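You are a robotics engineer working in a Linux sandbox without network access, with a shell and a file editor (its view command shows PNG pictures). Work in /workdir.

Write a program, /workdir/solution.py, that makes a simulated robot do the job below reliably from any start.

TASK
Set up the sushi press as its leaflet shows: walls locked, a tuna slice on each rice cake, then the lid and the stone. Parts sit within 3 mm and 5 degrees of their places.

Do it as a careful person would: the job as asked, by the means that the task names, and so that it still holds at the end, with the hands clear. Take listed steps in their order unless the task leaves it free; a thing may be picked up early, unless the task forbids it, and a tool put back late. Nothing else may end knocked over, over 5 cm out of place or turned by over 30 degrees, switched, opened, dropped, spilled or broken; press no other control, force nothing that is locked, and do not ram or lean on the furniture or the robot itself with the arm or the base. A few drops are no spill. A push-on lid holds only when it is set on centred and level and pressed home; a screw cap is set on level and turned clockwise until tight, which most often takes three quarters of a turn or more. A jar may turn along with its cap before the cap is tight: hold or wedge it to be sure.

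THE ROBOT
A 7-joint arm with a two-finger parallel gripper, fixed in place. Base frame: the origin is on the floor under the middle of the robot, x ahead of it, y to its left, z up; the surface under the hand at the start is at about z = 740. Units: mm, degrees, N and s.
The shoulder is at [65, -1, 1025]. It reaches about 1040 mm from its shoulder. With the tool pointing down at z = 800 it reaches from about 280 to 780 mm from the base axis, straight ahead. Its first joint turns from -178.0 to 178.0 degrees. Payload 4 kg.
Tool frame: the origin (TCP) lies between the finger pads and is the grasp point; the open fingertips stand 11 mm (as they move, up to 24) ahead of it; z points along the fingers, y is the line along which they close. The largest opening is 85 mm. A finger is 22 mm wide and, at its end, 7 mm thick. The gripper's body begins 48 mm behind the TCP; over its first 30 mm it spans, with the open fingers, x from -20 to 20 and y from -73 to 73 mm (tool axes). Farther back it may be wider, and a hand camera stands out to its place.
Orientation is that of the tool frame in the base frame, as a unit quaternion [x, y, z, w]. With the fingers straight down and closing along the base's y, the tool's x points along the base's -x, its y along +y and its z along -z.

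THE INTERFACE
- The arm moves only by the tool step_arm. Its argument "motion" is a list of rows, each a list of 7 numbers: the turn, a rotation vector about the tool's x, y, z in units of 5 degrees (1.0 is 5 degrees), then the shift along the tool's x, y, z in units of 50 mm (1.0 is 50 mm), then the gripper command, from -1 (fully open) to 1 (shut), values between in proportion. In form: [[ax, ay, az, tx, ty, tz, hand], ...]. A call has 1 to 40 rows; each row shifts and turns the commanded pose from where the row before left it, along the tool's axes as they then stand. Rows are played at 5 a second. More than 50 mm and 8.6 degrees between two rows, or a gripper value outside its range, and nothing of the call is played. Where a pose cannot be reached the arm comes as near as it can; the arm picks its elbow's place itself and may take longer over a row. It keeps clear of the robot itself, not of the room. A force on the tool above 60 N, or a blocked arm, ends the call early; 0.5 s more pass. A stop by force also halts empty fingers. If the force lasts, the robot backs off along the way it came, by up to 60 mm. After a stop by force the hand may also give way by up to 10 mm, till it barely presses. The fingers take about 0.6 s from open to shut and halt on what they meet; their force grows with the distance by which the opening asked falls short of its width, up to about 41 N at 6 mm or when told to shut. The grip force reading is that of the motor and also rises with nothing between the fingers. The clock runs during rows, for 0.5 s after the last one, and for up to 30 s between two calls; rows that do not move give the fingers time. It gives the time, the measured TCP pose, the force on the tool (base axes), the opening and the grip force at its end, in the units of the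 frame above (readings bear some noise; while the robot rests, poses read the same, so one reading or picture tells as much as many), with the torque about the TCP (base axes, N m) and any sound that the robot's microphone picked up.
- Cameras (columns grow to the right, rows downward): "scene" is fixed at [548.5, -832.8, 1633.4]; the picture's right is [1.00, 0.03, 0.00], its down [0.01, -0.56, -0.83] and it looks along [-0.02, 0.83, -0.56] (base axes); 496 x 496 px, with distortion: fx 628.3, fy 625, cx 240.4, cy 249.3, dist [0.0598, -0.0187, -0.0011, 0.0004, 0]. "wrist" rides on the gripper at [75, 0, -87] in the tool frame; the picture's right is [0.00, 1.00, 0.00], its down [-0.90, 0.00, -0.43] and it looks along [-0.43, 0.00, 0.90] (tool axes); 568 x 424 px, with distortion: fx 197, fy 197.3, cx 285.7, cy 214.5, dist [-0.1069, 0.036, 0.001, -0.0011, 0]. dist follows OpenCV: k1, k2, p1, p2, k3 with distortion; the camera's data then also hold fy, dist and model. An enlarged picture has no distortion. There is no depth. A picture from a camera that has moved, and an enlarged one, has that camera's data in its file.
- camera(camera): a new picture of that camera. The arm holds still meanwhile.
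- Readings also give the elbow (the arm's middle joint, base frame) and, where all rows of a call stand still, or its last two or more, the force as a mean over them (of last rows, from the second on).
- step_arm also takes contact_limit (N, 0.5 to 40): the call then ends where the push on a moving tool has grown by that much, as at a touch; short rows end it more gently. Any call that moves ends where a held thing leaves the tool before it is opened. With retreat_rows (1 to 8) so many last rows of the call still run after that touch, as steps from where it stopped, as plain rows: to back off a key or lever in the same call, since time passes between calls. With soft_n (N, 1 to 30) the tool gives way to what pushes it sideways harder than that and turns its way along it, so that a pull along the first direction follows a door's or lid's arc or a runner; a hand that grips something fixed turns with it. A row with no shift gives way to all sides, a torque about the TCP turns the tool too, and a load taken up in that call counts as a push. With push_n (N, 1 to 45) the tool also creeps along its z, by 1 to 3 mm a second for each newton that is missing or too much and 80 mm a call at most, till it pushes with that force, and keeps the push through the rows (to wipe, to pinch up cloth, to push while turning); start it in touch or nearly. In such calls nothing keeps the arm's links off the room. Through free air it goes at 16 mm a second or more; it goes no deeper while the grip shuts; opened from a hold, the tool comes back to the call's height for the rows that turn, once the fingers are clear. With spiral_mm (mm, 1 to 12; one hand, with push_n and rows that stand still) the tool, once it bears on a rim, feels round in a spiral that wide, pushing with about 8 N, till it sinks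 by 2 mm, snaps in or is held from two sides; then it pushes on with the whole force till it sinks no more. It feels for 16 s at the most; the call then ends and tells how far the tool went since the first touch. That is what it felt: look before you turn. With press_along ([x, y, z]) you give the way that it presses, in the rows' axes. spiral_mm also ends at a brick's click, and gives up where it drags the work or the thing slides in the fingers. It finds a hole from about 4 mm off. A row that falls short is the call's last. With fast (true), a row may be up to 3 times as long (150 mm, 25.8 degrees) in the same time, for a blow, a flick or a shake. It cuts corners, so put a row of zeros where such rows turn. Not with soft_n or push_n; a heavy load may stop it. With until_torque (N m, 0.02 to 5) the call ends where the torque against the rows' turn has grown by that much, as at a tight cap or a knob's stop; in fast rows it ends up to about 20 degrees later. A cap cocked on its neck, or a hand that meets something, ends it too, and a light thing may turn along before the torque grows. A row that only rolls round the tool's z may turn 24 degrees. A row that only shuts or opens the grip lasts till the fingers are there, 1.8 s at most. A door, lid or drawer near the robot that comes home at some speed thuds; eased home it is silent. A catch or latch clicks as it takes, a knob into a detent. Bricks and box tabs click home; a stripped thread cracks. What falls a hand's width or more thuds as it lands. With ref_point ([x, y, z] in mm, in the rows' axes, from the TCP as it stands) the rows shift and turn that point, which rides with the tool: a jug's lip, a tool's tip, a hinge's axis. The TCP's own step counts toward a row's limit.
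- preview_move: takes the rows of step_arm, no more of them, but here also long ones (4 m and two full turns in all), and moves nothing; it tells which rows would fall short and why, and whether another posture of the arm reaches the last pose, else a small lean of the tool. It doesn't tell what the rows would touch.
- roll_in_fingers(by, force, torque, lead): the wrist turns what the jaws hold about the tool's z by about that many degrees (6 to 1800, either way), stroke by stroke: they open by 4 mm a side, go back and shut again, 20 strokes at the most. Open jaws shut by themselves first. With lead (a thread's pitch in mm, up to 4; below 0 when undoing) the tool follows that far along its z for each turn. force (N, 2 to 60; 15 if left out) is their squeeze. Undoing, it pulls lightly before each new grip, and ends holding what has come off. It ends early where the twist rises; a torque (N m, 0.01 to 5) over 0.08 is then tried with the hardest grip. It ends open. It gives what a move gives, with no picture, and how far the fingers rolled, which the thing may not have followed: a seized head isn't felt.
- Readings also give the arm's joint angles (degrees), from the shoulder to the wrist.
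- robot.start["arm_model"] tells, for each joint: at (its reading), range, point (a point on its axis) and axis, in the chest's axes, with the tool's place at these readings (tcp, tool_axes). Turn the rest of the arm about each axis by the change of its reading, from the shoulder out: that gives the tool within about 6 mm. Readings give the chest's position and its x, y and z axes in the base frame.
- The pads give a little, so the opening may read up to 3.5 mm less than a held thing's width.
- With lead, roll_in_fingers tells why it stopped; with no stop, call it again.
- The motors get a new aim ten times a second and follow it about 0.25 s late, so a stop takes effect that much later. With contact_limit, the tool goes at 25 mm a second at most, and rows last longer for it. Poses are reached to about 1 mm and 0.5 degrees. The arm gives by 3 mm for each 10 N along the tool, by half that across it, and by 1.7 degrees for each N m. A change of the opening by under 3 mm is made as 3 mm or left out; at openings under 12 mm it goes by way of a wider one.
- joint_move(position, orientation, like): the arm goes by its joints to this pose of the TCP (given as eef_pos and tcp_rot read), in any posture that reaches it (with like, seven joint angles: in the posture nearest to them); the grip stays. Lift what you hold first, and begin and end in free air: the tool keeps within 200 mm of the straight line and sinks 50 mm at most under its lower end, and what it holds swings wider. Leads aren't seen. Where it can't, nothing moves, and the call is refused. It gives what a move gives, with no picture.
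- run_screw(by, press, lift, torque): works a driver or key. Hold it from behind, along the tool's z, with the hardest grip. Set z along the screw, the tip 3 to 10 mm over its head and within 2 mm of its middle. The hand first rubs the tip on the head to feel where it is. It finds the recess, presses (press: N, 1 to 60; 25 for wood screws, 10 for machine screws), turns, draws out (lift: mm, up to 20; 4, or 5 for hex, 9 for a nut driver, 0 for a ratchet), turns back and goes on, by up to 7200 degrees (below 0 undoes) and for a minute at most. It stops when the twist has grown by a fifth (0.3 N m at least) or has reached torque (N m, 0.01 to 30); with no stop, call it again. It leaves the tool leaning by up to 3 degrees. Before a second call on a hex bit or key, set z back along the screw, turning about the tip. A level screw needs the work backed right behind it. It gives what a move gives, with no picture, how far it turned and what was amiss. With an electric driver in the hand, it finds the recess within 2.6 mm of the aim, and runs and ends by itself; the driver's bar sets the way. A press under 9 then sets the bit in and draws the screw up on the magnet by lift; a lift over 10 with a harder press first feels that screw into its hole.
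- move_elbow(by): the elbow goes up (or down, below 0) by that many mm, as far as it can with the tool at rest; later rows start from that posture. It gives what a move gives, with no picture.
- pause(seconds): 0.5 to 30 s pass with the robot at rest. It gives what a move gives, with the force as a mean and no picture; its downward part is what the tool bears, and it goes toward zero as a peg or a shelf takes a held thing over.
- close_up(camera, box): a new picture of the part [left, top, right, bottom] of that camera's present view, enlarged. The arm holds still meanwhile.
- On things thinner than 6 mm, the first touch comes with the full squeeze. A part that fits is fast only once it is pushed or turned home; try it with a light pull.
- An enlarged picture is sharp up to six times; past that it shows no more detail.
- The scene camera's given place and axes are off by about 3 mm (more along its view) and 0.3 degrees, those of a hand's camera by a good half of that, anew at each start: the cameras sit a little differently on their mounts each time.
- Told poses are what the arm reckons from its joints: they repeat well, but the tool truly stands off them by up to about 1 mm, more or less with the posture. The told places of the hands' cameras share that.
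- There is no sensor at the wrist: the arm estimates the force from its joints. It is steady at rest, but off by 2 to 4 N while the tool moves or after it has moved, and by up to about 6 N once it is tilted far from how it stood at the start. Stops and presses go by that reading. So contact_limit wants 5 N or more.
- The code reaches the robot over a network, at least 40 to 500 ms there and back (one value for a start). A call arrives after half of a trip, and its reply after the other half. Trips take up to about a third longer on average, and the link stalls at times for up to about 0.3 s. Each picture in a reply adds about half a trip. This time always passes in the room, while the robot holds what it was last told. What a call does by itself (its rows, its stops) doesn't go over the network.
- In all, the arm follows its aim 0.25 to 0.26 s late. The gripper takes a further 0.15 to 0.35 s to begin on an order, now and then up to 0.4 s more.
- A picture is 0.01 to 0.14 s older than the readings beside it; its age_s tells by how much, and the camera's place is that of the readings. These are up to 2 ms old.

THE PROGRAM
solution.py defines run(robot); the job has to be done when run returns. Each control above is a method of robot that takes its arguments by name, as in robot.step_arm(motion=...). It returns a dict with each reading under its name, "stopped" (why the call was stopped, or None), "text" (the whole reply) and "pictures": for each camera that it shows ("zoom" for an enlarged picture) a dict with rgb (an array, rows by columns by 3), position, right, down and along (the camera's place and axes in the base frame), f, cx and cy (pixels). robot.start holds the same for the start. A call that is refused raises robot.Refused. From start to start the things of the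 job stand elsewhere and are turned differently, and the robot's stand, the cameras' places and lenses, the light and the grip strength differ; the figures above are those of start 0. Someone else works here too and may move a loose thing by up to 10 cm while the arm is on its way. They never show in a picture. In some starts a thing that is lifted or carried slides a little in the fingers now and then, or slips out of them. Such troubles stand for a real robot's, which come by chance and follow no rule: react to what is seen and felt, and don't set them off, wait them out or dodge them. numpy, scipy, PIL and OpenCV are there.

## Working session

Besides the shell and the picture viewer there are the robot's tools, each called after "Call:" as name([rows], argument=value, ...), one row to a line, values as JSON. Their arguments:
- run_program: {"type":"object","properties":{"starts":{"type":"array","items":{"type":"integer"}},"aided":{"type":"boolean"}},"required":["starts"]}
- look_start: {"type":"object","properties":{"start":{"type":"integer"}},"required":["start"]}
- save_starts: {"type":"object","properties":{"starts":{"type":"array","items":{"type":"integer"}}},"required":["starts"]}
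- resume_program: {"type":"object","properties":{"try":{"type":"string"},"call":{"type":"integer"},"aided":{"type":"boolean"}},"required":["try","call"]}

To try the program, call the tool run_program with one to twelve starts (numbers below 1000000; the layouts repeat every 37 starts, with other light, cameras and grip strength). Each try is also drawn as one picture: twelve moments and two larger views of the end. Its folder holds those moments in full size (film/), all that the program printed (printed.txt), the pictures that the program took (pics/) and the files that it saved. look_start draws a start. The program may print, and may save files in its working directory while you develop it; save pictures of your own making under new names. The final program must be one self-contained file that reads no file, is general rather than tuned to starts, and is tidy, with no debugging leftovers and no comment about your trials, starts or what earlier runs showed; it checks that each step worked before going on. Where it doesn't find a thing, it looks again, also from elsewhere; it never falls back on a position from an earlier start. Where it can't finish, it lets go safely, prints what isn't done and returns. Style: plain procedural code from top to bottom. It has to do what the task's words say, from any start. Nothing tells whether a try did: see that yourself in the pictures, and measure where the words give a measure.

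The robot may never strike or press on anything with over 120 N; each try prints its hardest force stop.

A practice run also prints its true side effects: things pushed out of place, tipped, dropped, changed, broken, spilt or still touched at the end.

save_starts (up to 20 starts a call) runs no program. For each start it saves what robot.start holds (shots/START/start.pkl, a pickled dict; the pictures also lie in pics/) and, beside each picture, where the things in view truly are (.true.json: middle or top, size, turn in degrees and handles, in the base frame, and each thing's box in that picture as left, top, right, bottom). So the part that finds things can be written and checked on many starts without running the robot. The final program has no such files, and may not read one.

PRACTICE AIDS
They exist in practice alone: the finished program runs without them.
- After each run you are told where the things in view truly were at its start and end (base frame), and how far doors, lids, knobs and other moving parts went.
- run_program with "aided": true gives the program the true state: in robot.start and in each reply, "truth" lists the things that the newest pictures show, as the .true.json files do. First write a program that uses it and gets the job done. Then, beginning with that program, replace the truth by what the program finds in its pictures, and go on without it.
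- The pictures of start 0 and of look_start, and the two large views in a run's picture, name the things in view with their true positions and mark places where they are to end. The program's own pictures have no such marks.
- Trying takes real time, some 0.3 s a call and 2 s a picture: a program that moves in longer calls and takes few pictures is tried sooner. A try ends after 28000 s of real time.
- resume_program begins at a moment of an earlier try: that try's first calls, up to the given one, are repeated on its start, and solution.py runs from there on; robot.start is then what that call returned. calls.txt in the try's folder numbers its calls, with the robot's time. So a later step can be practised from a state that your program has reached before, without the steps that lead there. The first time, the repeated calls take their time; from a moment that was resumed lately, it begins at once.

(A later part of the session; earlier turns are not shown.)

Call:
run_program(starts=[100,101,102,103,104,105,106,107,108,109,110,111])

```text
start 100: the simulator could not run this start; take another

start 101: the program ran to its end; ended at 631 s after 480 calls; force stops 0; side effects: none; picture: runs/035_start101/film.png
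truly, at the start (base frame, mm): press base middle [480.0, 333.0, 752.0], turned 44.0 degrees; long press wall middle [387.0, 591.0, 772.0], turned -44.0 degrees; short press wall middle [281.0, 568.0, 772.0], turned -44.0 degrees; long press wall middle [356.0, 559.0, 772.0], turned -44.0 degrees; short press wall middle [368.0, 485.0, 772.0], turned -44.0 degrees; rice cake middle [618.0, 133.0, 754.0], turned -49.0 degrees; tuna slice middle [670.0, 72.0, 749.0], turned -49.0 degrees; rice cake middle [672.0, 180.0, 754.0], turned -49.0 degrees; tuna slice middle [725.0, 120.0, 749.0], turned -49.0 degrees; rice cake middle [727.0, 227.0, 754.0], turned -49.0 degrees; tuna slice middle [779.0, 167.0, 749.0], turned -49.0 degrees; press lid middle [203.0, 505.0, 765.0], turned -35.0 degrees; press stone middle [375.0, 419.0, 770.0], turned -43.0 degrees; sushi plate middle [699.0, 150.0, 744.0], turned -49.0 degrees; draining board middle [317.0, 519.0, 747.0], turned -44.0 degrees
truly, at the end (base frame, mm): press base middle [480.0, 333.0, 752.0], turned 44.0 degrees; long press wall middle [502.0, 311.0, 780.0], turned -136.0 degrees; short press wall middle [421.0, 278.0, 780.0], turned 134.0 degrees; long press wall middle [457.0, 357.0, 780.0], turned -136.0 degrees; short press wall middle [538.0, 390.0, 780.0], turned 134.0 degrees; tuna slice middle [516.0, 368.0, 789.0], turned -45.0 degrees; press lid middle [479.0, 334.0, 812.0], turned -137.0 degrees; press stone middle [480.0, 333.0, 833.0], turned -136.0 degrees; draining board middle [317.0, 519.0, 747.0], turned -44.0 degrees; sushi plate middle [699.0, 150.0, 744.0], turned -49.0 degrees

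start 102: the program ran to its end; ended at 726 s after 577 calls; force stops 0; side effects: none; picture: runs/035_start102/film.png
truly, at the start (base frame, mm): press base middle [561.0, 372.0, 752.0], turned 144.0 degrees; long press wall middle [426.0, 626.0, 772.0], turned -48.0 degrees; short press wall middle [319.0, 610.0, 772.0], turned -48.0 degrees; long press wall middle [393.0, 596.0, 772.0], turned -48.0 degrees; short press wall middle [399.0, 521.0, 772.0], turned -48.0 degrees; rice cake middle [651.0, 177.0, 754.0], turned -50.0 degrees; tuna slice middle [703.0, 116.0, 749.0], turned -50.0 degrees; rice cake middle [706.0, 224.0, 754.0], turned -50.0 degrees; tuna slice middle [758.0, 162.0, 749.0], turned -50.0 degrees; rice cake middle [761.0, 270.0, 754.0], turned -50.0 degrees; tuna slice middle [813.0, 209.0, 749.0], turned -50.0 degrees; press lid middle [258.0, 511.0, 765.0], turned 16.0 degrees; press stone middle [324.0, 405.0, 770.0], turned -97.0 degrees; draining board middle [352.0, 559.0, 747.0], turned -48.0 degrees; grinder head middle [119.0, 769.0, 865.0], turned -45.0 degrees
truly, at the end (base frame, mm): press base middle [563.0, 372.0, 752.0], turned 144.0 degrees; long press wall middle [581.0, 398.0, 780.0], turned 144.0 degrees; short press wall middle [628.0, 324.0, 780.0], turned -126.0 degrees; long press wall middle [544.0, 347.0, 780.0], turned 144.0 degrees; short press wall middle [497.0, 421.0, 780.0], turned -126.0 degrees; rice cake middle [522.0, 403.0, 774.0], turned -36.0 degrees; press lid middle [563.0, 373.0, 812.0], turned -36.0 degrees; press stone middle [563.0, 372.0, 833.0], turned 143.0 degrees; draining board middle [352.0, 559.0, 747.0], turned -48.0 degrees
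[195] Trying again: stopped in row 4: the held thing left the tool; the commanded pose is now th
[275] Trying again: the short wall isn't where it was

start 103: the program ran to its end; ended at 830 s after 648 calls; force stops 0; side effects: none; picture: runs/035_start103/film.png
truly, at the start (base frame, mm): press base middle [595.0, 271.0, 752.0], turned 38.0 degrees; long press wall middle [454.0, 537.0, 772.0], turned -46.0 degrees; short press wall middle [348.0, 517.0, 772.0], turned -46.0 degrees; long press wall middle [422.0, 505.0, 772.0], turned -46.0 degrees; short press wall middle [431.0, 431.0, 772.0], turned -46.0 degrees; rice cake middle [640.0, 60.0, 754.0], turned -37.0 degrees; tuna slice middle [704.0, 12.0, 749.0], turned -37.0 degrees; rice cake middle [684.0, 117.0, 754.0], turned -37.0 degrees; tuna slice middle [748.0, 69.0, 749.0], turned -37.0 degrees; rice cake middle [727.0, 175.0, 754.0], turned -37.0 degrees; tuna slice middle [791.0, 126.0, 749.0], turned -37.0 degrees; press lid middle [277.0, 432.0, 765.0], turned 100.0 degrees; press stone middle [347.0, 313.0, 770.0], turned -170.0 degrees; draining board middle [382.0, 467.0, 747.0], turned -46.0 degrees; grinder nut middle [154.0, 663.0, 893.0], turned -45.0 degrees; grinder head middle [154.0, 663.0, 865.0], turned -45.0 degrees
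truly, at the end (base frame, mm): press base middle [595.0, 270.0, 752.0], turned 38.0 degrees; long press wall middle [614.0, 245.0, 780.0], turned -142.0 degrees; short press wall middle [531.0, 220.0, 780.0], turned -52.0 degrees; long press wall middle [575.0, 295.0, 780.0], turned -142.0 degrees; short press wall middle [659.0, 320.0, 780.0], turned 128.0 degrees; press lid middle [596.0, 270.0, 812.0], turned 38.0 degrees; press stone middle [596.0, 271.0, 833.0], turned -141.0 degrees; sushi plate middle [716.0, 93.0, 744.0], turned -37.0 degrees; draining board middle [382.0, 467.0, 747.0], turned -46.0 degrees
[158] Trying again: stopped in row 15: the held thing left the tool; the commanded pose is now t
[236] Trying again: the short wall isn't where it was
[260] Trying again: the short wall isn't where it was
[392] Trying again: the short wall doesn't go into its place

start 104: the program ran to its end; ended at 658 s after 478 calls; force stops 0; side effects: none; picture: runs/035_start104/film.png
truly, at the start (base frame, mm): press base middle [488.0, -183.0, 752.0], turned 169.0 degrees; long press wall middle [546.0, 119.0, 772.0], turned -83.0 degrees; short press wall middle [450.0, 168.0, 772.0], turned -83.0 degrees; long press wall middle [502.0, 114.0, 772.0], turned -83.0 degrees; short press wall middle [464.0, 49.0, 772.0], turned -83.0 degrees; rice cake middle [378.0, -399.0, 754.0], turned -98.0 degrees; tuna slice middle [367.0, -479.0, 749.0], turned -98.0 degrees; rice cake middle [449.0, -410.0, 754.0], turned -98.0 degrees; tuna slice middle [438.0, -489.0, 749.0], turned -98.0 degrees; rice cake middle [521.0, -420.0, 754.0], turned -98.0 degrees; tuna slice middle [509.0, -500.0, 749.0], turned -98.0 degrees; press lid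 middle [349.0, 145.0, 765.0], turned 20.0 degrees; press stone middle [399.0, -13.0, 770.0], turned -159.0 degrees; draining board middle [447.0, 107.0, 747.0], turned -83.0 degrees; grinder nut middle [478.0, 410.0, 893.0], turned -90.0 degrees; grinder head middle [478.0, 410.0, 865.0], turned -90.0 degrees
truly, at the end (base frame, mm): press base middle [488.0, -182.0, 752.0], turned 169.0 degrees; long press wall middle [494.0, -151.0, 780.0], turned -11.0 degrees; short press wall middle [567.0, -199.0, 780.0], turned 79.0 degrees; long press wall middle [481.0, -214.0, 780.0], turned -11.0 degrees; short press wall middle [408.0, -167.0, 780.0], turned -101.0 degrees; press lid middle [488.0, -183.0, 812.0], turned 168.0 degrees; press stone middle [487.0, -183.0, 833.0], turned 168.0 degrees; draining board middle [447.0, 107.0, 747.0], turned -83.0 degrees; sushi plate middle [444.0, -450.0, 744.0], turned -98.0 degrees; box leaflet middle [842.0, -10.0, 873.0], turned -90.0 degrees

start 105: the program ran to its end; ended at 660 s after 494 calls; force stops 0; side effects: none; picture: runs/035_start105/film.png
truly, at the start (base frame, mm): press base middle [488.0, -180.0, 752.0], turned 7.0 degrees; long press wall middle [568.0, 95.0, 772.0], turned -90.0 degrees; short press wall middle [478.0, 155.0, 772.0], turned -90.0 degrees; long press wall middle [541.0, 59.0, 772.0], turned -91.0 degrees; short press wall middle [445.0, 49.0, 772.0], turned -93.0 degrees; rice cake middle [410.0, -405.0, 754.0], turned -85.0 degrees; tuna slice middle [416.0, -485.0, 749.0], turned -85.0 degrees; rice cake middle [481.0, -399.0, 754.0], turned -85.0 degrees; tuna slice middle [488.0, -479.0, 749.0], turned -85.0 degrees; rice cake middle [553.0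, -393.0, 754.0], turned -85.0 degrees; tuna slice middle [559.0, -473.0, 749.0], turned -85.0 degrees; press lid middle [350.0, 156.0, 765.0], turned -79.0 degrees; press stone middle [353.0, -37.0, 768.0], turned -89.0 degrees; sushi plate middle [485.0, -439.0, 744.0], turned -85.0 degrees
truly, at the end (base frame, mm): press base middle [488.0, -179.0, 752.0], turned 7.0 degrees; long press wall middle [492.0, -211.0, 780.0], turned -173.0 degrees; short press wall middle [408.0, -190.0, 780.0], turned 97.0 degrees; long press wall middle [485.0, -148.0, 780.0], turned -173.0 degrees; short press wall middle [569.0, -170.0, 780.0], turned 97.0 degrees; press lid middle [489.0, -180.0, 812.0], turned -173.0 degrees; press stone middle [487.0, -179.0, 833.0], turned 7.0 degrees; sushi plate middle [485.0, -439.0, 744.0], turned -85.0 degrees; draining board middle [468.0, 96.0, 747.0], turned -90.0 degrees
[295] Trying again: the rice cake isn't where it was

start 106: the simulator could not run this start; take another

start 107: the simulator could not run this start; take another

start 108: the simulator could not run this start; take another

start 109: the program ran to its end; ended at 621 s after 475 calls; force stops 0; side effects: none; picture: runs/035_start109/film.png
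truly, at the start (base frame, mm): press base middle [543.0, 302.0, 752.0], turned -160.0 degrees; long press wall middle [471.0, 578.0, 772.0], turned -53.0 degrees; short press wall middle [356.0, 458.0, 772.0], turned 36.0 degrees; long press wall middle [434.0, 551.0, 772.0], turned -53.0 degrees; short press wall middle [434.0, 476.0, 772.0], turned -53.0 degrees; rice cake middle [624.0, 130.0, 754.0], turned -71.0 degrees; tuna slice middle [651.0, 54.0, 749.0], turned -71.0 degrees; rice cake middle [692.0, 154.0, 754.0], turned -71.0 degrees; tuna slice middle [718.0, 78.0, 749.0], turned -71.0 degrees; rice cake middle [760.0, 178.0, 754.0], turned -71.0 degrees; tuna slice middle [786.0, 102.0, 749.0], turned -71.0 degrees; press lid middle [290.0, 571.0, 765.0], turned -51.0 degrees; press stone middle [341.0, 359.0, 769.0], turned -75.0 degrees; draining board middle [390.0, 519.0, 747.0], turned -53.0 degrees; grinder nut middle [154.0, 734.0, 893.0], turned -45.0 degrees; grinder head middle [154.0, 734.0, 865.0], turned -45.0 degrees
truly, at the end (base frame, mm): press base middle [541.0, 302.0, 752.0], turned -160.0 degrees; long press wall middle [552.0, 273.0, 780.0], turned -160.0 degrees; short press wall middle [465.0, 275.0, 780.0], turned 109.0 degrees; long press wall middle [531.0, 333.0, 780.0], turned -160.0 degrees; short press wall middle [618.0, 330.0, 780.0], turned -71.0 degrees; rice cake middle [590.0, 319.0, 774.0], turned -71.0 degrees; press lid middle [541.0, 303.0, 812.0], turned 19.0 degrees; press stone middle [541.0, 303.0, 833.0], turned -161.0 degrees; sushi plate middle [705.0, 116.0, 744.0], turned -71.0 degrees; draining board middle [390.0, 518.0, 747.0], turned -53.0 degrees

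start 110: the program ran to its end; ended at 727 s after 474 calls; force stops 0; side effects: none; picture: runs/035_start110/film.png
truly, at the start (base frame, mm): press base middle [455.0, 309.0, 752.0], turned -118.0 degrees; long press wall middle [322.0, 526.0, 772.0], turned -47.0 degrees; short press wall middle [215.0, 508.0, 772.0], turned -47.0 degrees; long press wall middle [289.0, 496.0, 772.0], turned -47.0 degrees; short press wall middle [298.0, 421.0, 772.0], turned -47.0 degrees; rice cake middle [547.0, 99.0, 754.0], turned -50.0 degrees; tuna slice middle [599.0, 38.0, 749.0], turned -50.0 degrees; rice cake middle [602.0, 146.0, 754.0], turned -50.0 degrees; tuna slice middle [653.0, 85.0, 749.0], turned -50.0 degrees; rice cake middle [657.0, 193.0, 754.0], turned -50.0 degrees; tuna slice middle [708.0, 132.0, 749.0], turned -50.0 degrees; press lid middle [164.0, 408.0, 765.0], turned -89.0 degrees; press stone middle [257.0, 348.0, 770.0], turned 43.0 degrees; draining board middle [249.0, 458.0, 747.0], turned -47.0 degrees; grinder nut middle [48.0, 699.0, 893.0], turned -45.0 degrees; grinder head middle [48.0, 699.0, 865.0], turned -45.0 degrees
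truly, at the end (base frame, mm): press base middle [456.0, 309.0, 752.0], turned -118.0 degrees; long press wall middle [484.0, 294.0, 780.0], turned -118.0 degrees; short press wall middle [418.0, 237.0, 780.0], turned 153.0 degrees; long press wall middle [427.0, 323.0, 780.0], turned -118.0 degrees; short press wall middle [494.0, 380.0, 780.0], turned 152.0 degrees; rice cake middle [431.0, 264.0, 774.0], turned -28.0 degrees; rice cake middle [455.0, 309.0, 774.0], turned -27.0 degrees; rice cake middle [479.0, 354.0, 774.0], turned -27.0 degrees; press lid middle [457.0, 308.0, 812.0], turned -118.0 degrees; press stone middle [455.0, 309.0, 833.0], turned 63.0 degrees; draining board middle [249.0, 458.0, 747.0], turned -47.0 degrees; sushi plate middle [628.0, 116.0, 744.0], turned -50.0 degrees

start 111: the program ran to its end; ended at 675 s after 533 calls; force stops 0; side effects: none; picture: runs/035_start111/film.png
truly, at the start (base frame, mm): press base middle [359.0, 315.0, 752.0], turned -129.0 degrees; long press wall middle [259.0, 648.0, 772.0], turned -45.0 degrees; short press wall middle [150.0, 608.0, 770.0], turned 128.0 degrees; long press wall middle [270.0, 541.0, 772.0], turned -46.0 degrees; short press wall middle [433.0, 511.0, 746.0], turned 114.0 degrees; rice cake middle [491.0, 114.0, 754.0], turned -41.0 degrees; tuna slice middle [551.0, 62.0, 749.0], turned -41.0 degrees; rice cake middle [538.0, 168.0, 754.0], turned -41.0 degrees; tuna slice middle [598.0, 116.0, 749.0], turned -41.0 degrees; rice cake middle [585.0, 223.0, 754.0], turned -41.0 degrees; tuna slice middle [645.0, 171.0, 749.0], turned -41.0 degrees; press lid middle [91.0, 522.0, 765.0], turned -30.0 degrees; press stone middle [219.0, 358.0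, 770.0], turned 100.0 degrees; sushi plate middle [568.0, 142.0, 744.0], turned -41.0 degrees
truly, at the end (base frame, mm): press base middle [359.0, 315.0, 752.0], turned -129.0 degrees; long press wall middle [384.0, 295.0, 780.0], turned -129.0 degrees; short press wall middle [307.0, 252.0, 780.0], turned 141.0 degrees; long press wall middle [334.0, 335.0, 780.0], turned -129.0 degrees; short press wall middle [411.0, 378.0, 780.0], turned 141.0 degrees; press lid middle [360.0, 315.0, 812.0], turned -129.0 degrees; press stone middle [359.0, 315.0, 833.0], turned 51.0 degrees; draining board middle [231.0, 503.0, 747.0], turned -46.0 degrees; sushi plate middle [568.0, 142.0, 744.0], turned -41.0 degrees
```

```bash
cd /workdir; python3 sm.py 035 2>&1 | tail -12; ls runs | grep 035; free -g
```

```text
035_start100 0:1.1/0 1:1.4/1 2:0.9/0 3:1.3/0 4:1.4/0 5:1.2/0
035_start101 0:0.4/0 1:0.9/1 2:1.2/1 3:1.0/0 4:2.6/0 5:1.5/0 6:1.4/0 7:1.3/0 8:0.8/1 9:0.7/0 10:0.9/1 11:0.6/0  real 1521 s cpu 94 s, pictures 106
035_start102 0:1.2/0 1:1.5/0 2:0.6/1 <row 4: held thing left tool> via J via <short wall isn't where it was> via 3:1.8/1 4:2.1/0 5:2.6/0 6:1.1/1 7:1.2/1 8:2.2/1 9:1.2/0 10:0.7/0 11:1.1/0  real 1676 s cpu 108 s, pictures 127
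035_start103 0:1.1/0 1:0.7/0 <row 15: held thing left tool> via J via <short wall isn't where it was> via <short wall isn't where it was> via 2:1.0/0 <short wall doesn't go into its place> held 3:1.0/0 4:0.6/1 5:1.2/0 6:0.7/0 KICK19.0 7:0.5/0 8:1.3/2 9:1.1/0 10:0.8/1 11:1.0/0  real 1788 s cpu 116 s, pictures 145
035_start104 0:0.7/0 1:1.2/0 2:1.0/0 3:1.4/0 4:1.1/1 5:1.0/0 6:1.0/0 7:1.2/1 8:2.1/0 9:2.1/1 10:1.2/0 11:1.0/0  real 1564 s cpu 88 s, pictures 104
035_start105 0:1.5/1 1:0.4/1 2:1.4/1 3:0.6/0 4:0.9/0 <rice cake isn't where it was> 5:1.2/0 6:1.0/0 7:1.1/0 8:1.7/0 9:2.3/0 10:0.9/0 11:1.2/0  real 1587 s cpu 97 s, pictures 112
035_start106 0:1.3/0 1:1.3/0 2:1.4/1 3:0.8/0 4:0.3/0 5:0.8/1
035_start107 0:0.7/0 1:1.0/0 2:0.8/0 3:1.2/0 4:0.2/0 5:0.8/0 6:0.7/0
035_start108 0:1.3/0 via J via J 1:0.8/0 2:0.9/1 3:1.3/0
035_start109 0:0.9/0 1:1.1/0 2:1.4/0 3:0.9/0 4:3.4/1 5:1.1/0 6:1.7/0 7:0.4/0 8:1.5/1 9:1.4/0 10:0.6/0 11:1.1/0  real 1528 s cpu 100 s, pictures 107
035_start110 0:1.4/0 1:1.1/0 2:1.1/0 3:1.3/1 4:0.8/0 5:1.3/0 6:1.7/0 7:1.2/0 8:1.3/1 9:1.7/0 10:1.7/1 11:1.3/0  real 1628 s cpu 103 s, pictures 104
035_start111 0:1.2/0 1:1.3/0 via via 2:1.3/0 3:1.1/0 4:1.2/0 held 5:1.1/0 KICK11.5 KICK9.2 6:1.8/0 7:1.2/0 8:1.3/0 9:1.1/0 10:1.1/1 11:1.3/0  real 1625 s cpu 94 s, pictures 113
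035_start100
035_start101
035_start102
035_start103
035_start104
035_start105
035_start106
035_start107
035_start108
035_start109
035_start110
035_start111
               total        used        free      shared  buff/cache   available
Mem:               3           0           2           0           1           3
Swap:              0           0           0
```

```bash
cd /workdir && dmesg 2>/dev/null | tail -3; cat /sys/fs/cgroup/memory.events 2>/dev/null; cat /sys/fs/cgroup/memory.max 2>/dev/null; grep SITS runs/035_start109/log.txt runs/035_start101/log.txt runs/035_start102/log.txt| grep -E "rice" | cut -c1-160; tail -3 runs/035_start100/printed.txt; ls -la runs/035_start101/log.pkl; df -h /workdir | tail -1; du -sh runs; grep -n -v -E "^       " runs/035_start103/log.txt | sed -n '38,120p' | cut -c1-230
```

```text
runs/035_start109/log.txt:[ 283.6] SITS 4 rice cake True rel [-0.49  2.3  24.41] rot [ 0.18 -0.34 89.5 ] s0.85 
runs/035_start109/log.txt:[ 326.8] SITS 5 rice cake True rel [51.01 -0.29 22.29] rot [-0.09  0.13 89.9 ] s0.85 
runs/035_start109/log.txt:[ 372.8] SITS 6 rice cake True rel [-50.64   1.57  22.21] rot [-0.    0.2  -0.15] s0.81 
runs/035_start101/log.txt:[ 288.4] SITS 4 rice cake True rel [ 0.14  1.1  24.37] rot [-0.25 -0.12 -0.01] s0.87 
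runs/035_start101/log.txt:[ 330.2] SITS 5 rice cake True rel [48.47 -0.03 22.04] rot [-0.12  0.06 90.32] s0.90 
runs/035_start101/log.txt:[ 389.5] SITS 6 rice cake True rel [-51.32  -0.06  22.41] rot [ 0.18  0.07 -0.06] s0.81 
runs/035_start102/log.txt:[ 412.1] SITS 4 rice cake True rel [-0.04 -1.3  23.71] rot [-0.37 -0.11  0.07] s0.94 
runs/035_start102/log.txt:[ 458.8] SITS 5 rice cake True rel [50.32 -1.01 24.35] rot [  0.03  -0.25 -90.09] s0.89 
runs/035_start102/log.txt:[ 504.4] SITS 6 rice cake True rel [-50.73  -0.1   22.87] rot [  0.55   0.16 -89.81] s0.93 
-rw-r--r-- 1 agent agent 76321675 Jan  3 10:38 runs/035_start101/log.pkl
/dev/vda        252G   14G   68G  17% /
12G	runs
62:[ 176.0] plan False cpu 2.4 cost 34.2 lack 0.7 width 48 open 66 release 60 lift 0.0 grip [-18.11  17.13   0.  ] from [ 39. 616. 768. -17.  20.  49.] to [ 12. 454. 772. -40. -45. -42.]
63:[ 186.2]   feel short -0.09 side [0.03 0.01 0.1 ] F [-1.1, 0.8, 1.8] 
64:[ 186.2]   hover [541.4  404.66 751.84] yaw 86.52 tilt 93.67 s0.97  joints [ 44.  81.  -9.  18.  23. 104.  41.]
65:[ 187.9]   opening 0 -> 48.1 25.8
66:[ 195.9]   in hand True s0.81  slid(tool) [ 0.76  0.15 -0.55] [ 0.   -0.01  0.05] w 48.1 f 25.8 joints [  92.   84.   66.  132.   31.  -13. -128.]
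67:[ 203.1]   feel short 15.96 side [ -0.77   0.57 -15.96] F [1.8, -0.9, 1.9] stopped in row 4: the force on the tool changed by as much as was asked; the commanded pose now lies on the row's line, as far along as the tool got
68:[ 204.3]   opening 60 -> 60.1 0.0
69:[ 214.8]   from [ -19.   27.  -55.   87. -158.  -78.  160.]
70:[ 227.5] BYJOINTS [   4.  487. 1029.    0.   -0.    0.] [ 4. 25.  0. 77. -0. 78.  0.] None
71:[ 228.9] inspect short wall True [520.55  85.   791.12] yaw -25.97 tilt 90.00 s0.96
72:[ 228.9] plan False cpu 0.8 cost 14.6 lack 0.7 width 12 open 30 release 24 lift 0.0 grip [13.1  0.  27.1] from [   8.  451.  804.   36.  -28. -128.] to [ 12. 463. 791. -43. -14. -72.]
73:Trying again: the short wall isn't where it was
74:[ 247.2] look_near [520.01  84.7  791.07] cpu 3
86:[ 247.2] missing []
87:[ 253.1] inspect short wall True [520.42  85.08 791.22] yaw -22.97 tilt 90.00 s0.96
88:[ 253.1] plan False cpu 0.8 cost 18.6 lack 0.7 width 12 open 30 release 24 lift 0.0 grip [13.1  0.  27.1] from [   8.  451.  804.   36.  -28. -128.] to [ 12. 463. 791. -43. -14. -72.]
89:Trying again: the short wall isn't where it was
90:[ 271.9] look_near [520.21  84.9  791.2 ] cpu 3
102:[ 271.9] missing []
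103:[ 277.9] inspect short wall True [520.53  84.86 791.12] yaw 4.15 tilt 90.00 s0.95
104:[ 277.9] plan False cpu 1.1 cost 19.8 lack 0.7 width 12 open 30 release 24 lift 0.0 grip [27.1  0.  27.1] from [  8. 451. 818.  36. -27.  52.] to [  8. 488. 791.  28.  35. -38.]
105:[ 286.2]   feel short 0.34 side [-0.46  0.26 -0.48] F [3.4, -0.2, -1.0] 
106:[ 286.2]   hover [519.99  84.53 791.11] yaw -16.53 tilt 90.00 s0.95  joints [-58.  59. -56. 122.   1.   8.  82.]
107:[ 287.4]   opening 0 -> 12.0 25.6
108:[ 294.9]   in hand True s0.89  slid(tool) [-0.37  0.09  0.23] [0.07 0.51 0.05] w 12.0 f 25.9 joints [ -7.  71. -11.  47. -11. 102. -29.]
109:[ 298.0]   feel short 15.19 side [  0.4   -0.16 -15.18] F [-0.7, 2.1, 2.6] stopped in row 4: the force on the tool changed by as much as was asked; the commanded pose now lies on the row's line, as far along as the tool got
110:[ 299.1]   opening 24 -> 23.9 0.1
111:[ 305.2] inspect short wall True [518.38  86.13 764.81] yaw -30.15 tilt 0.00 s0.97
112:[ 305.2] plan True cpu 0.0 cost 2.6 lack 0.7 width 12 open 30 release 24 lift 0.0 grip [-0.   0.  26.5] from [ 11. 466. 791.   0.   0. -41.] to [ 28. 679. 806.   0.   0. -80.]
113:[ 312.4]   feel short -0.20 side [0.8  0.31 0.2 ] F [-0.1, -0.3, 2.1] 
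114:[ 312.4]   hover [518.    85.91 764.8 ] yaw -30.09 tilt 0.00 s0.95  joints [  8.  40.  -5. 102.   6.  38. -46.]
115:[ 313.8]   opening 0 -> 12.0 26.0
116:[ 318.5]   in hand True s0.76  slid(tool) [-0.24 -0.08 -0.4 ] [-0.02 -0.38 -0.05] w 12.0 f 26.2 joints [ 29.  61.   2.  37.  -2.  81. -79.]
117:[ 318.5]   press True [595.3  270.04 752.16] yaw 38.28 tilt 0.01 s0.89
118:[ 325.4]   feel short 14.96 side [  0.15   0.48 -14.95] F [-0.1, -0.3, 2.3] stopped in row 14: the force on the tool changed by as much as was asked; the commanded pose now lies on the row's line, as far along as the tool got
119:[ 326.5]   opening 24 -> 23.9 0.1
120:[ 333.4]   press True [594.79 269.3  752.05] yaw 38.32 tilt 0.00 s0.88
121:[ 333.4] SITS 2 short wall True rel [81.42 -0.57 28.64] rot [  0.26  -0.04 -90.08] s0.90 
122:[ 338.8] inspect short wall True [348.13 516.7  773.09] yaw 134.03 tilt 0.00 s0.93
123:[ 338.8] plan True cpu 0.0 cost 2.6 lack 0.7 width 12 open 30 release 24 lift 0.0 grip [-0.   0.  26.5] from [ 61. 592. 800.   0.   0.  73.] to [ 25. 520. 807.   0.   0. -77.]
124:[ 348.2]   feel short 0.03 side [ 0.16 -0.57 -0.02] F [-0.1, 1.3, 1.0] 
125:[ 348.2]   hover [347.86 517.03 773.08] yaw 133.91 tilt 0.01 s0.95  joints [ 47.  56. -28.  71.  27.  59.  55.]
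126:[ 349.6]   opening 0 -> 12.0 25.3
127:[ 358.4]   in hand True s0.89  slid(tool) [-8.69 -0.   -1.74] [  0.   -17.65  -0.  ] w 12.0 f 25.7 joints [ 34.  38.  15.  87. -11.  56. -67.]
128:[ 358.4]   press True [594.99 269.61 752.07] yaw 38.31 tilt 0.00 s0.91
129:[ 360.3]   in hand True s0.86  slid(tool) [0.23 0.01 0.06] [ 0.  -0.1  0. ] w 12.0 f 25.4 joints [ 51.  39.  26.  90.   2.  51. -83.]
130:[ 360.3]   press True [594.57 269.84 752.06] yaw 38.28 tilt 0.00 s0.94
131:[ 365.4]   feel short 50.43 side [ -0.07   0.27 -50.43] F [0.1, -1.6, -0.2] stopped in row 6: the force on the tool changed by as much as was asked; the commanded pose now lies on the row's line, as far along as the tool got
132:[ 374.3]   in hand True s0.88  slid(tool) [0.7  0.02 4.08] [ 0.   -0.27  0.01] w 12.0 f 25.9 joints [ 51.  39.  26.  90.   2.  51. -83.]
133:[ 374.3]   press True [594.77 269.93 752.02] yaw 38.24 tilt 0.00 s0.94
134:[ 385.0]   in hand True s0.87  slid(tool) [ 0.17  0.04 -0.04] [ 0.01 -0.    0.03] w 12.0 f 25.7 joints [ 52.  39.  27.  91.   2.  51. -84.]
135:[ 385.0]   press True [594.77 270.15 752.03] yaw 38.30 tilt 0.00 s0.98
136:[ 392.1]   feel short 44.18 side [  0.04   0.32 -44.18] F [0.7, 0.1, 0.5] stopped in row 8: the force on the tool changed by as much as was asked; the commanded pose now lies on the row's line, as far along as the tool got
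137:Trying again: the short wall doesn't go into its place
138:[ 392.1]   in hand True s0.89  slid(tool) [0.68 0.04 0.06] [ 0.01 -0.24  0.03] w 12.0 f 25.8 joints [ 51.  42.  26.  92.   1.  46. -85.]
139:[ 392.1] STILL True
140:[ 400.7]   feel short 6.32 side [-1.36 -0.52 -6.37] F [0.5, -0.3, -1.1] stopped in row 6: the force on the tool changed by as much as was asked; the commanded pose now lies on the row's line, as far along as the tool got
141:[ 402.1]   opening 26.0 -> 26.0 0.1
142:[ 414.7]   press True [595.07 270.13 751.95] yaw 38.23 tilt 0.00 s0.93
143:[ 414.7] look_near [520.92  85.91 765.38] cpu 4
154:[ 414.7] missing []
155:[ 423.6] inspect short wall True [524.24  85.92 764.71] yaw 8.30 tilt 0.00 s0.98
156:[ 423.6] plan True cpu 0.0 cost 2.8 lack 0.7 width 12 open 30 release 24 lift 0.0 grip [-0.   0.  26.5] from [ 10. 472. 791.  -0.   0.  -2.] to [ 25. 520. 806.   0.   0. 103.]
157:[ 433.9]   feel short -0.62 side [0.68 0.27 0.61] F [-0.5, 0.1, 0.7] 
158:[ 433.9]   hover [524.18  85.87 764.71] yaw 8.31 tilt 0.00 s0.95  joints [  7.  41.  -4. 100.   5.  40.  -6.]
159:[ 435.3]   opening 0 -> 12.0 25.2
160:[ 443.4]   in hand True s0.87  slid(tool) [ 0.26  0.   -0.14] [ 0.04 -0.02 -0.03] w 12.0 f 25.9 joints [  5.  44. -36.  85.  28.  61.  82.]
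161:[ 443.4]   press True [594.28 270.37 752.05] yaw 38.30 tilt 0.00 s0.93
162:[ 451.8]   feel short 14.61 side [  0.28   0.05 -14.61] F [-0.7, 0.0, 3.0] stopped in row 13: the force on the tool changed by as much as was asked; the commanded pose now lies on the row's line, as far along as the tool got
163:[ 453.2]   opening 24 -> 23.9 0.2
164:[ 465.0]   press True [594.78 269.86 751.87] yaw 38.31 tilt 0.00 s0.92
165:[ 465.0] SITS 3 short wall True rel [-81.16   0.48  28.82] rot [-0.1  -0.1  90.07] s0.97 
166:[ 470.8] inspect rice cake True [727.32 174.18 755.02] yaw 52.87 tilt 0.00 s0.96
167:[ 470.8] plan True cpu 0.1 cost 2.9 lack 0.7 width 47 open 65 release 59 lift 0.0 grip [ 0.    0.   18.68] from [ 15. 690. 774.  -0.  -0. -52.] to [ 27. 599. 793.  -0.   0. -78.]
168:[ 480.2]   feel short 0.53 side [ 0.27  0.6  -0.54] F [0.3, 0.7, 1.1] 
169:[ 480.2]   hover [727.37 174.4  754.99] yaw 52.84 tilt 0.00 s0.90  joints [ 19.  68.  14.  40. -14.  72. -46.]
170:[ 481.6]   opening 48.6 -> 48.9 0.0
171:[ 483.1]   opening 44.4 -> 43.9 1.6
172:[ 487.1]   GRIP rice 44.4 43.9 1.4
173:[ 492.1]   in hand True s0.50  slid(tool) [-0.05 -0.02  0.27] [ 0.01  0.14 -0.26] w 43.9 f 1.8 joints [ 36.  50.  19.  68. -16.  64. -68.]
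174:[ 492.1]   press True [595.37 269.16 752.05] yaw 38.19 tilt 0.00 s0.78
175:[ 499.9]   feel short -0.03 side [ 0.68 -0.02  0.03] F [-1.3, 0.6, 2.3] 
176:[ 505.5]   opening 59.0 -> 58.8 0.1
```

```bash
cd /workdir && rm -f runs/0[01]*/log.pkl runs/02[0-5]*/log.pkl; awk 'length>100 {print FILENAME":"FNR": "$0}' src/*.py
```

```text
src/a_head.py:54:     """The pose turned about its origin by change[:3] and shifted by change[3:], axes kept square."""
src/a_head.py:62:     return nudged(place, np.r_[np.degrees(np.arcsin(np.cross(axis, EZ) * np.sign(axis[2]))), 0, 0, 0])
src/c_fit.py:21:             "centre": np.array([cx, cy]), "told": told_camera(picture), "tool": tool, "width": width}
src/c_fit.py:68:         return ramp(yellow, 0.08, 0.14) * ramp(red - 0.75 * yellow, 0.08, 0) * ramp(red, -0.12, -0.05)
src/d_find.py:59:                                  cv2.warpPerspective(colours, plane, (size, size), flags=flags)[seen]]
src/d_find.py:119:             kept = kept[grid["free"].ravel().take(starts[kept] + in_core, mode="clip").mean(1) > 0.8]
src/d_find.py:145:         place, width = nudged(place, changes[best].mean(0)), 0.4 * width + 0.6 * changes[best].std(0)
src/f_plan.py:113:     mishaps = sum(np.hypot(*(other - tool)[:2, 3]) < 60 and np.linalg.norm(turn_between(other, tool)) < 18
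src/f_plan.py:130:     """The best grip that takes a part to one of the goals, where the tool tilts by steepest at most.
src/f_plan.py:225:             moves = [dict(move, cost=move["cost"] + fall_risk(kind, move["goal"])) for move in moves]
src/f_plan.py:247:     return shifted(tool, EZ * max(0, max(tops + [TABLE + 60]) + margin - apply(tool, points)[:, 2].min()))
src/f_plan.py:267:     """Takes the tool to a pose. A posture that doesn't lead there is changed high above the table."""
src/g_work.py:83:     """Forgets the loose parts that aren't where they were, and searches for all that are missing."""
src/g_work.py:100:         hull = ConvexHull(np.vstack([WORK["extent"]] + [cloud(part)[:, :2] for part in WORK["parts"]]))
src/g_work.py:192:         pictures = {name: robot.camera(camera=name)["pictures"][name] for name in ("scene", "wrist")}
src/g_work.py:228:     views = look_across(part, part["pose"][:3, 1 if abs(part["pose"][2, 1]) < 0.7 else 2], cloud(part))
src/g_work.py:230:     for flip, roll in itertools.product((0, 180) if "wood" in SHAPES[part["kind"]]["colour"] else (0,),
src/g_work.py:236:         likely = 0.03 * trial["pose"][2, 2] + (roll is None) * (0.1 if part["kind"] in FOOD else 0.03)
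src/g_work.py:362:         if short < 2 + gently or (short < 14 and not gently and (abs(short - last) < 2 or not in_press)):
src/g_work.py:373:     """Lifts the held part and puts it down. A light grip may feel empty: then the camera decides."""
src/g_work.py:387:         places = next(spare_places(part, all_round([levelled(part["pose"])[:3, :3]])), [part["from"]])
src/g_work.py:403:     x, _, z = min((STEPS[step][1][:3, 3] for step in open_steps() if STEPS[step][0] == part["kind"]),
src/g_work.py:412:         stroke = [pose((*local[:2, 3], top), turn(EZ, wrapped(4 * heading(local[:, 0])) / 4) @ axes),
src/g_work.py:430:     """The best shift that takes a lying part clear of all others, past none and not off the table."""
src/g_work.py:524:             for other in loose_parts() + [wall for wall in WORK["parts"] if wall.get("step") in free]
src/g_work.py:541:     inside = (abs(apply(inverse(WORK["base"]["pose"]), part["pose"][:3, 3])[:2]) < [CAVITY, 30]).all()
```

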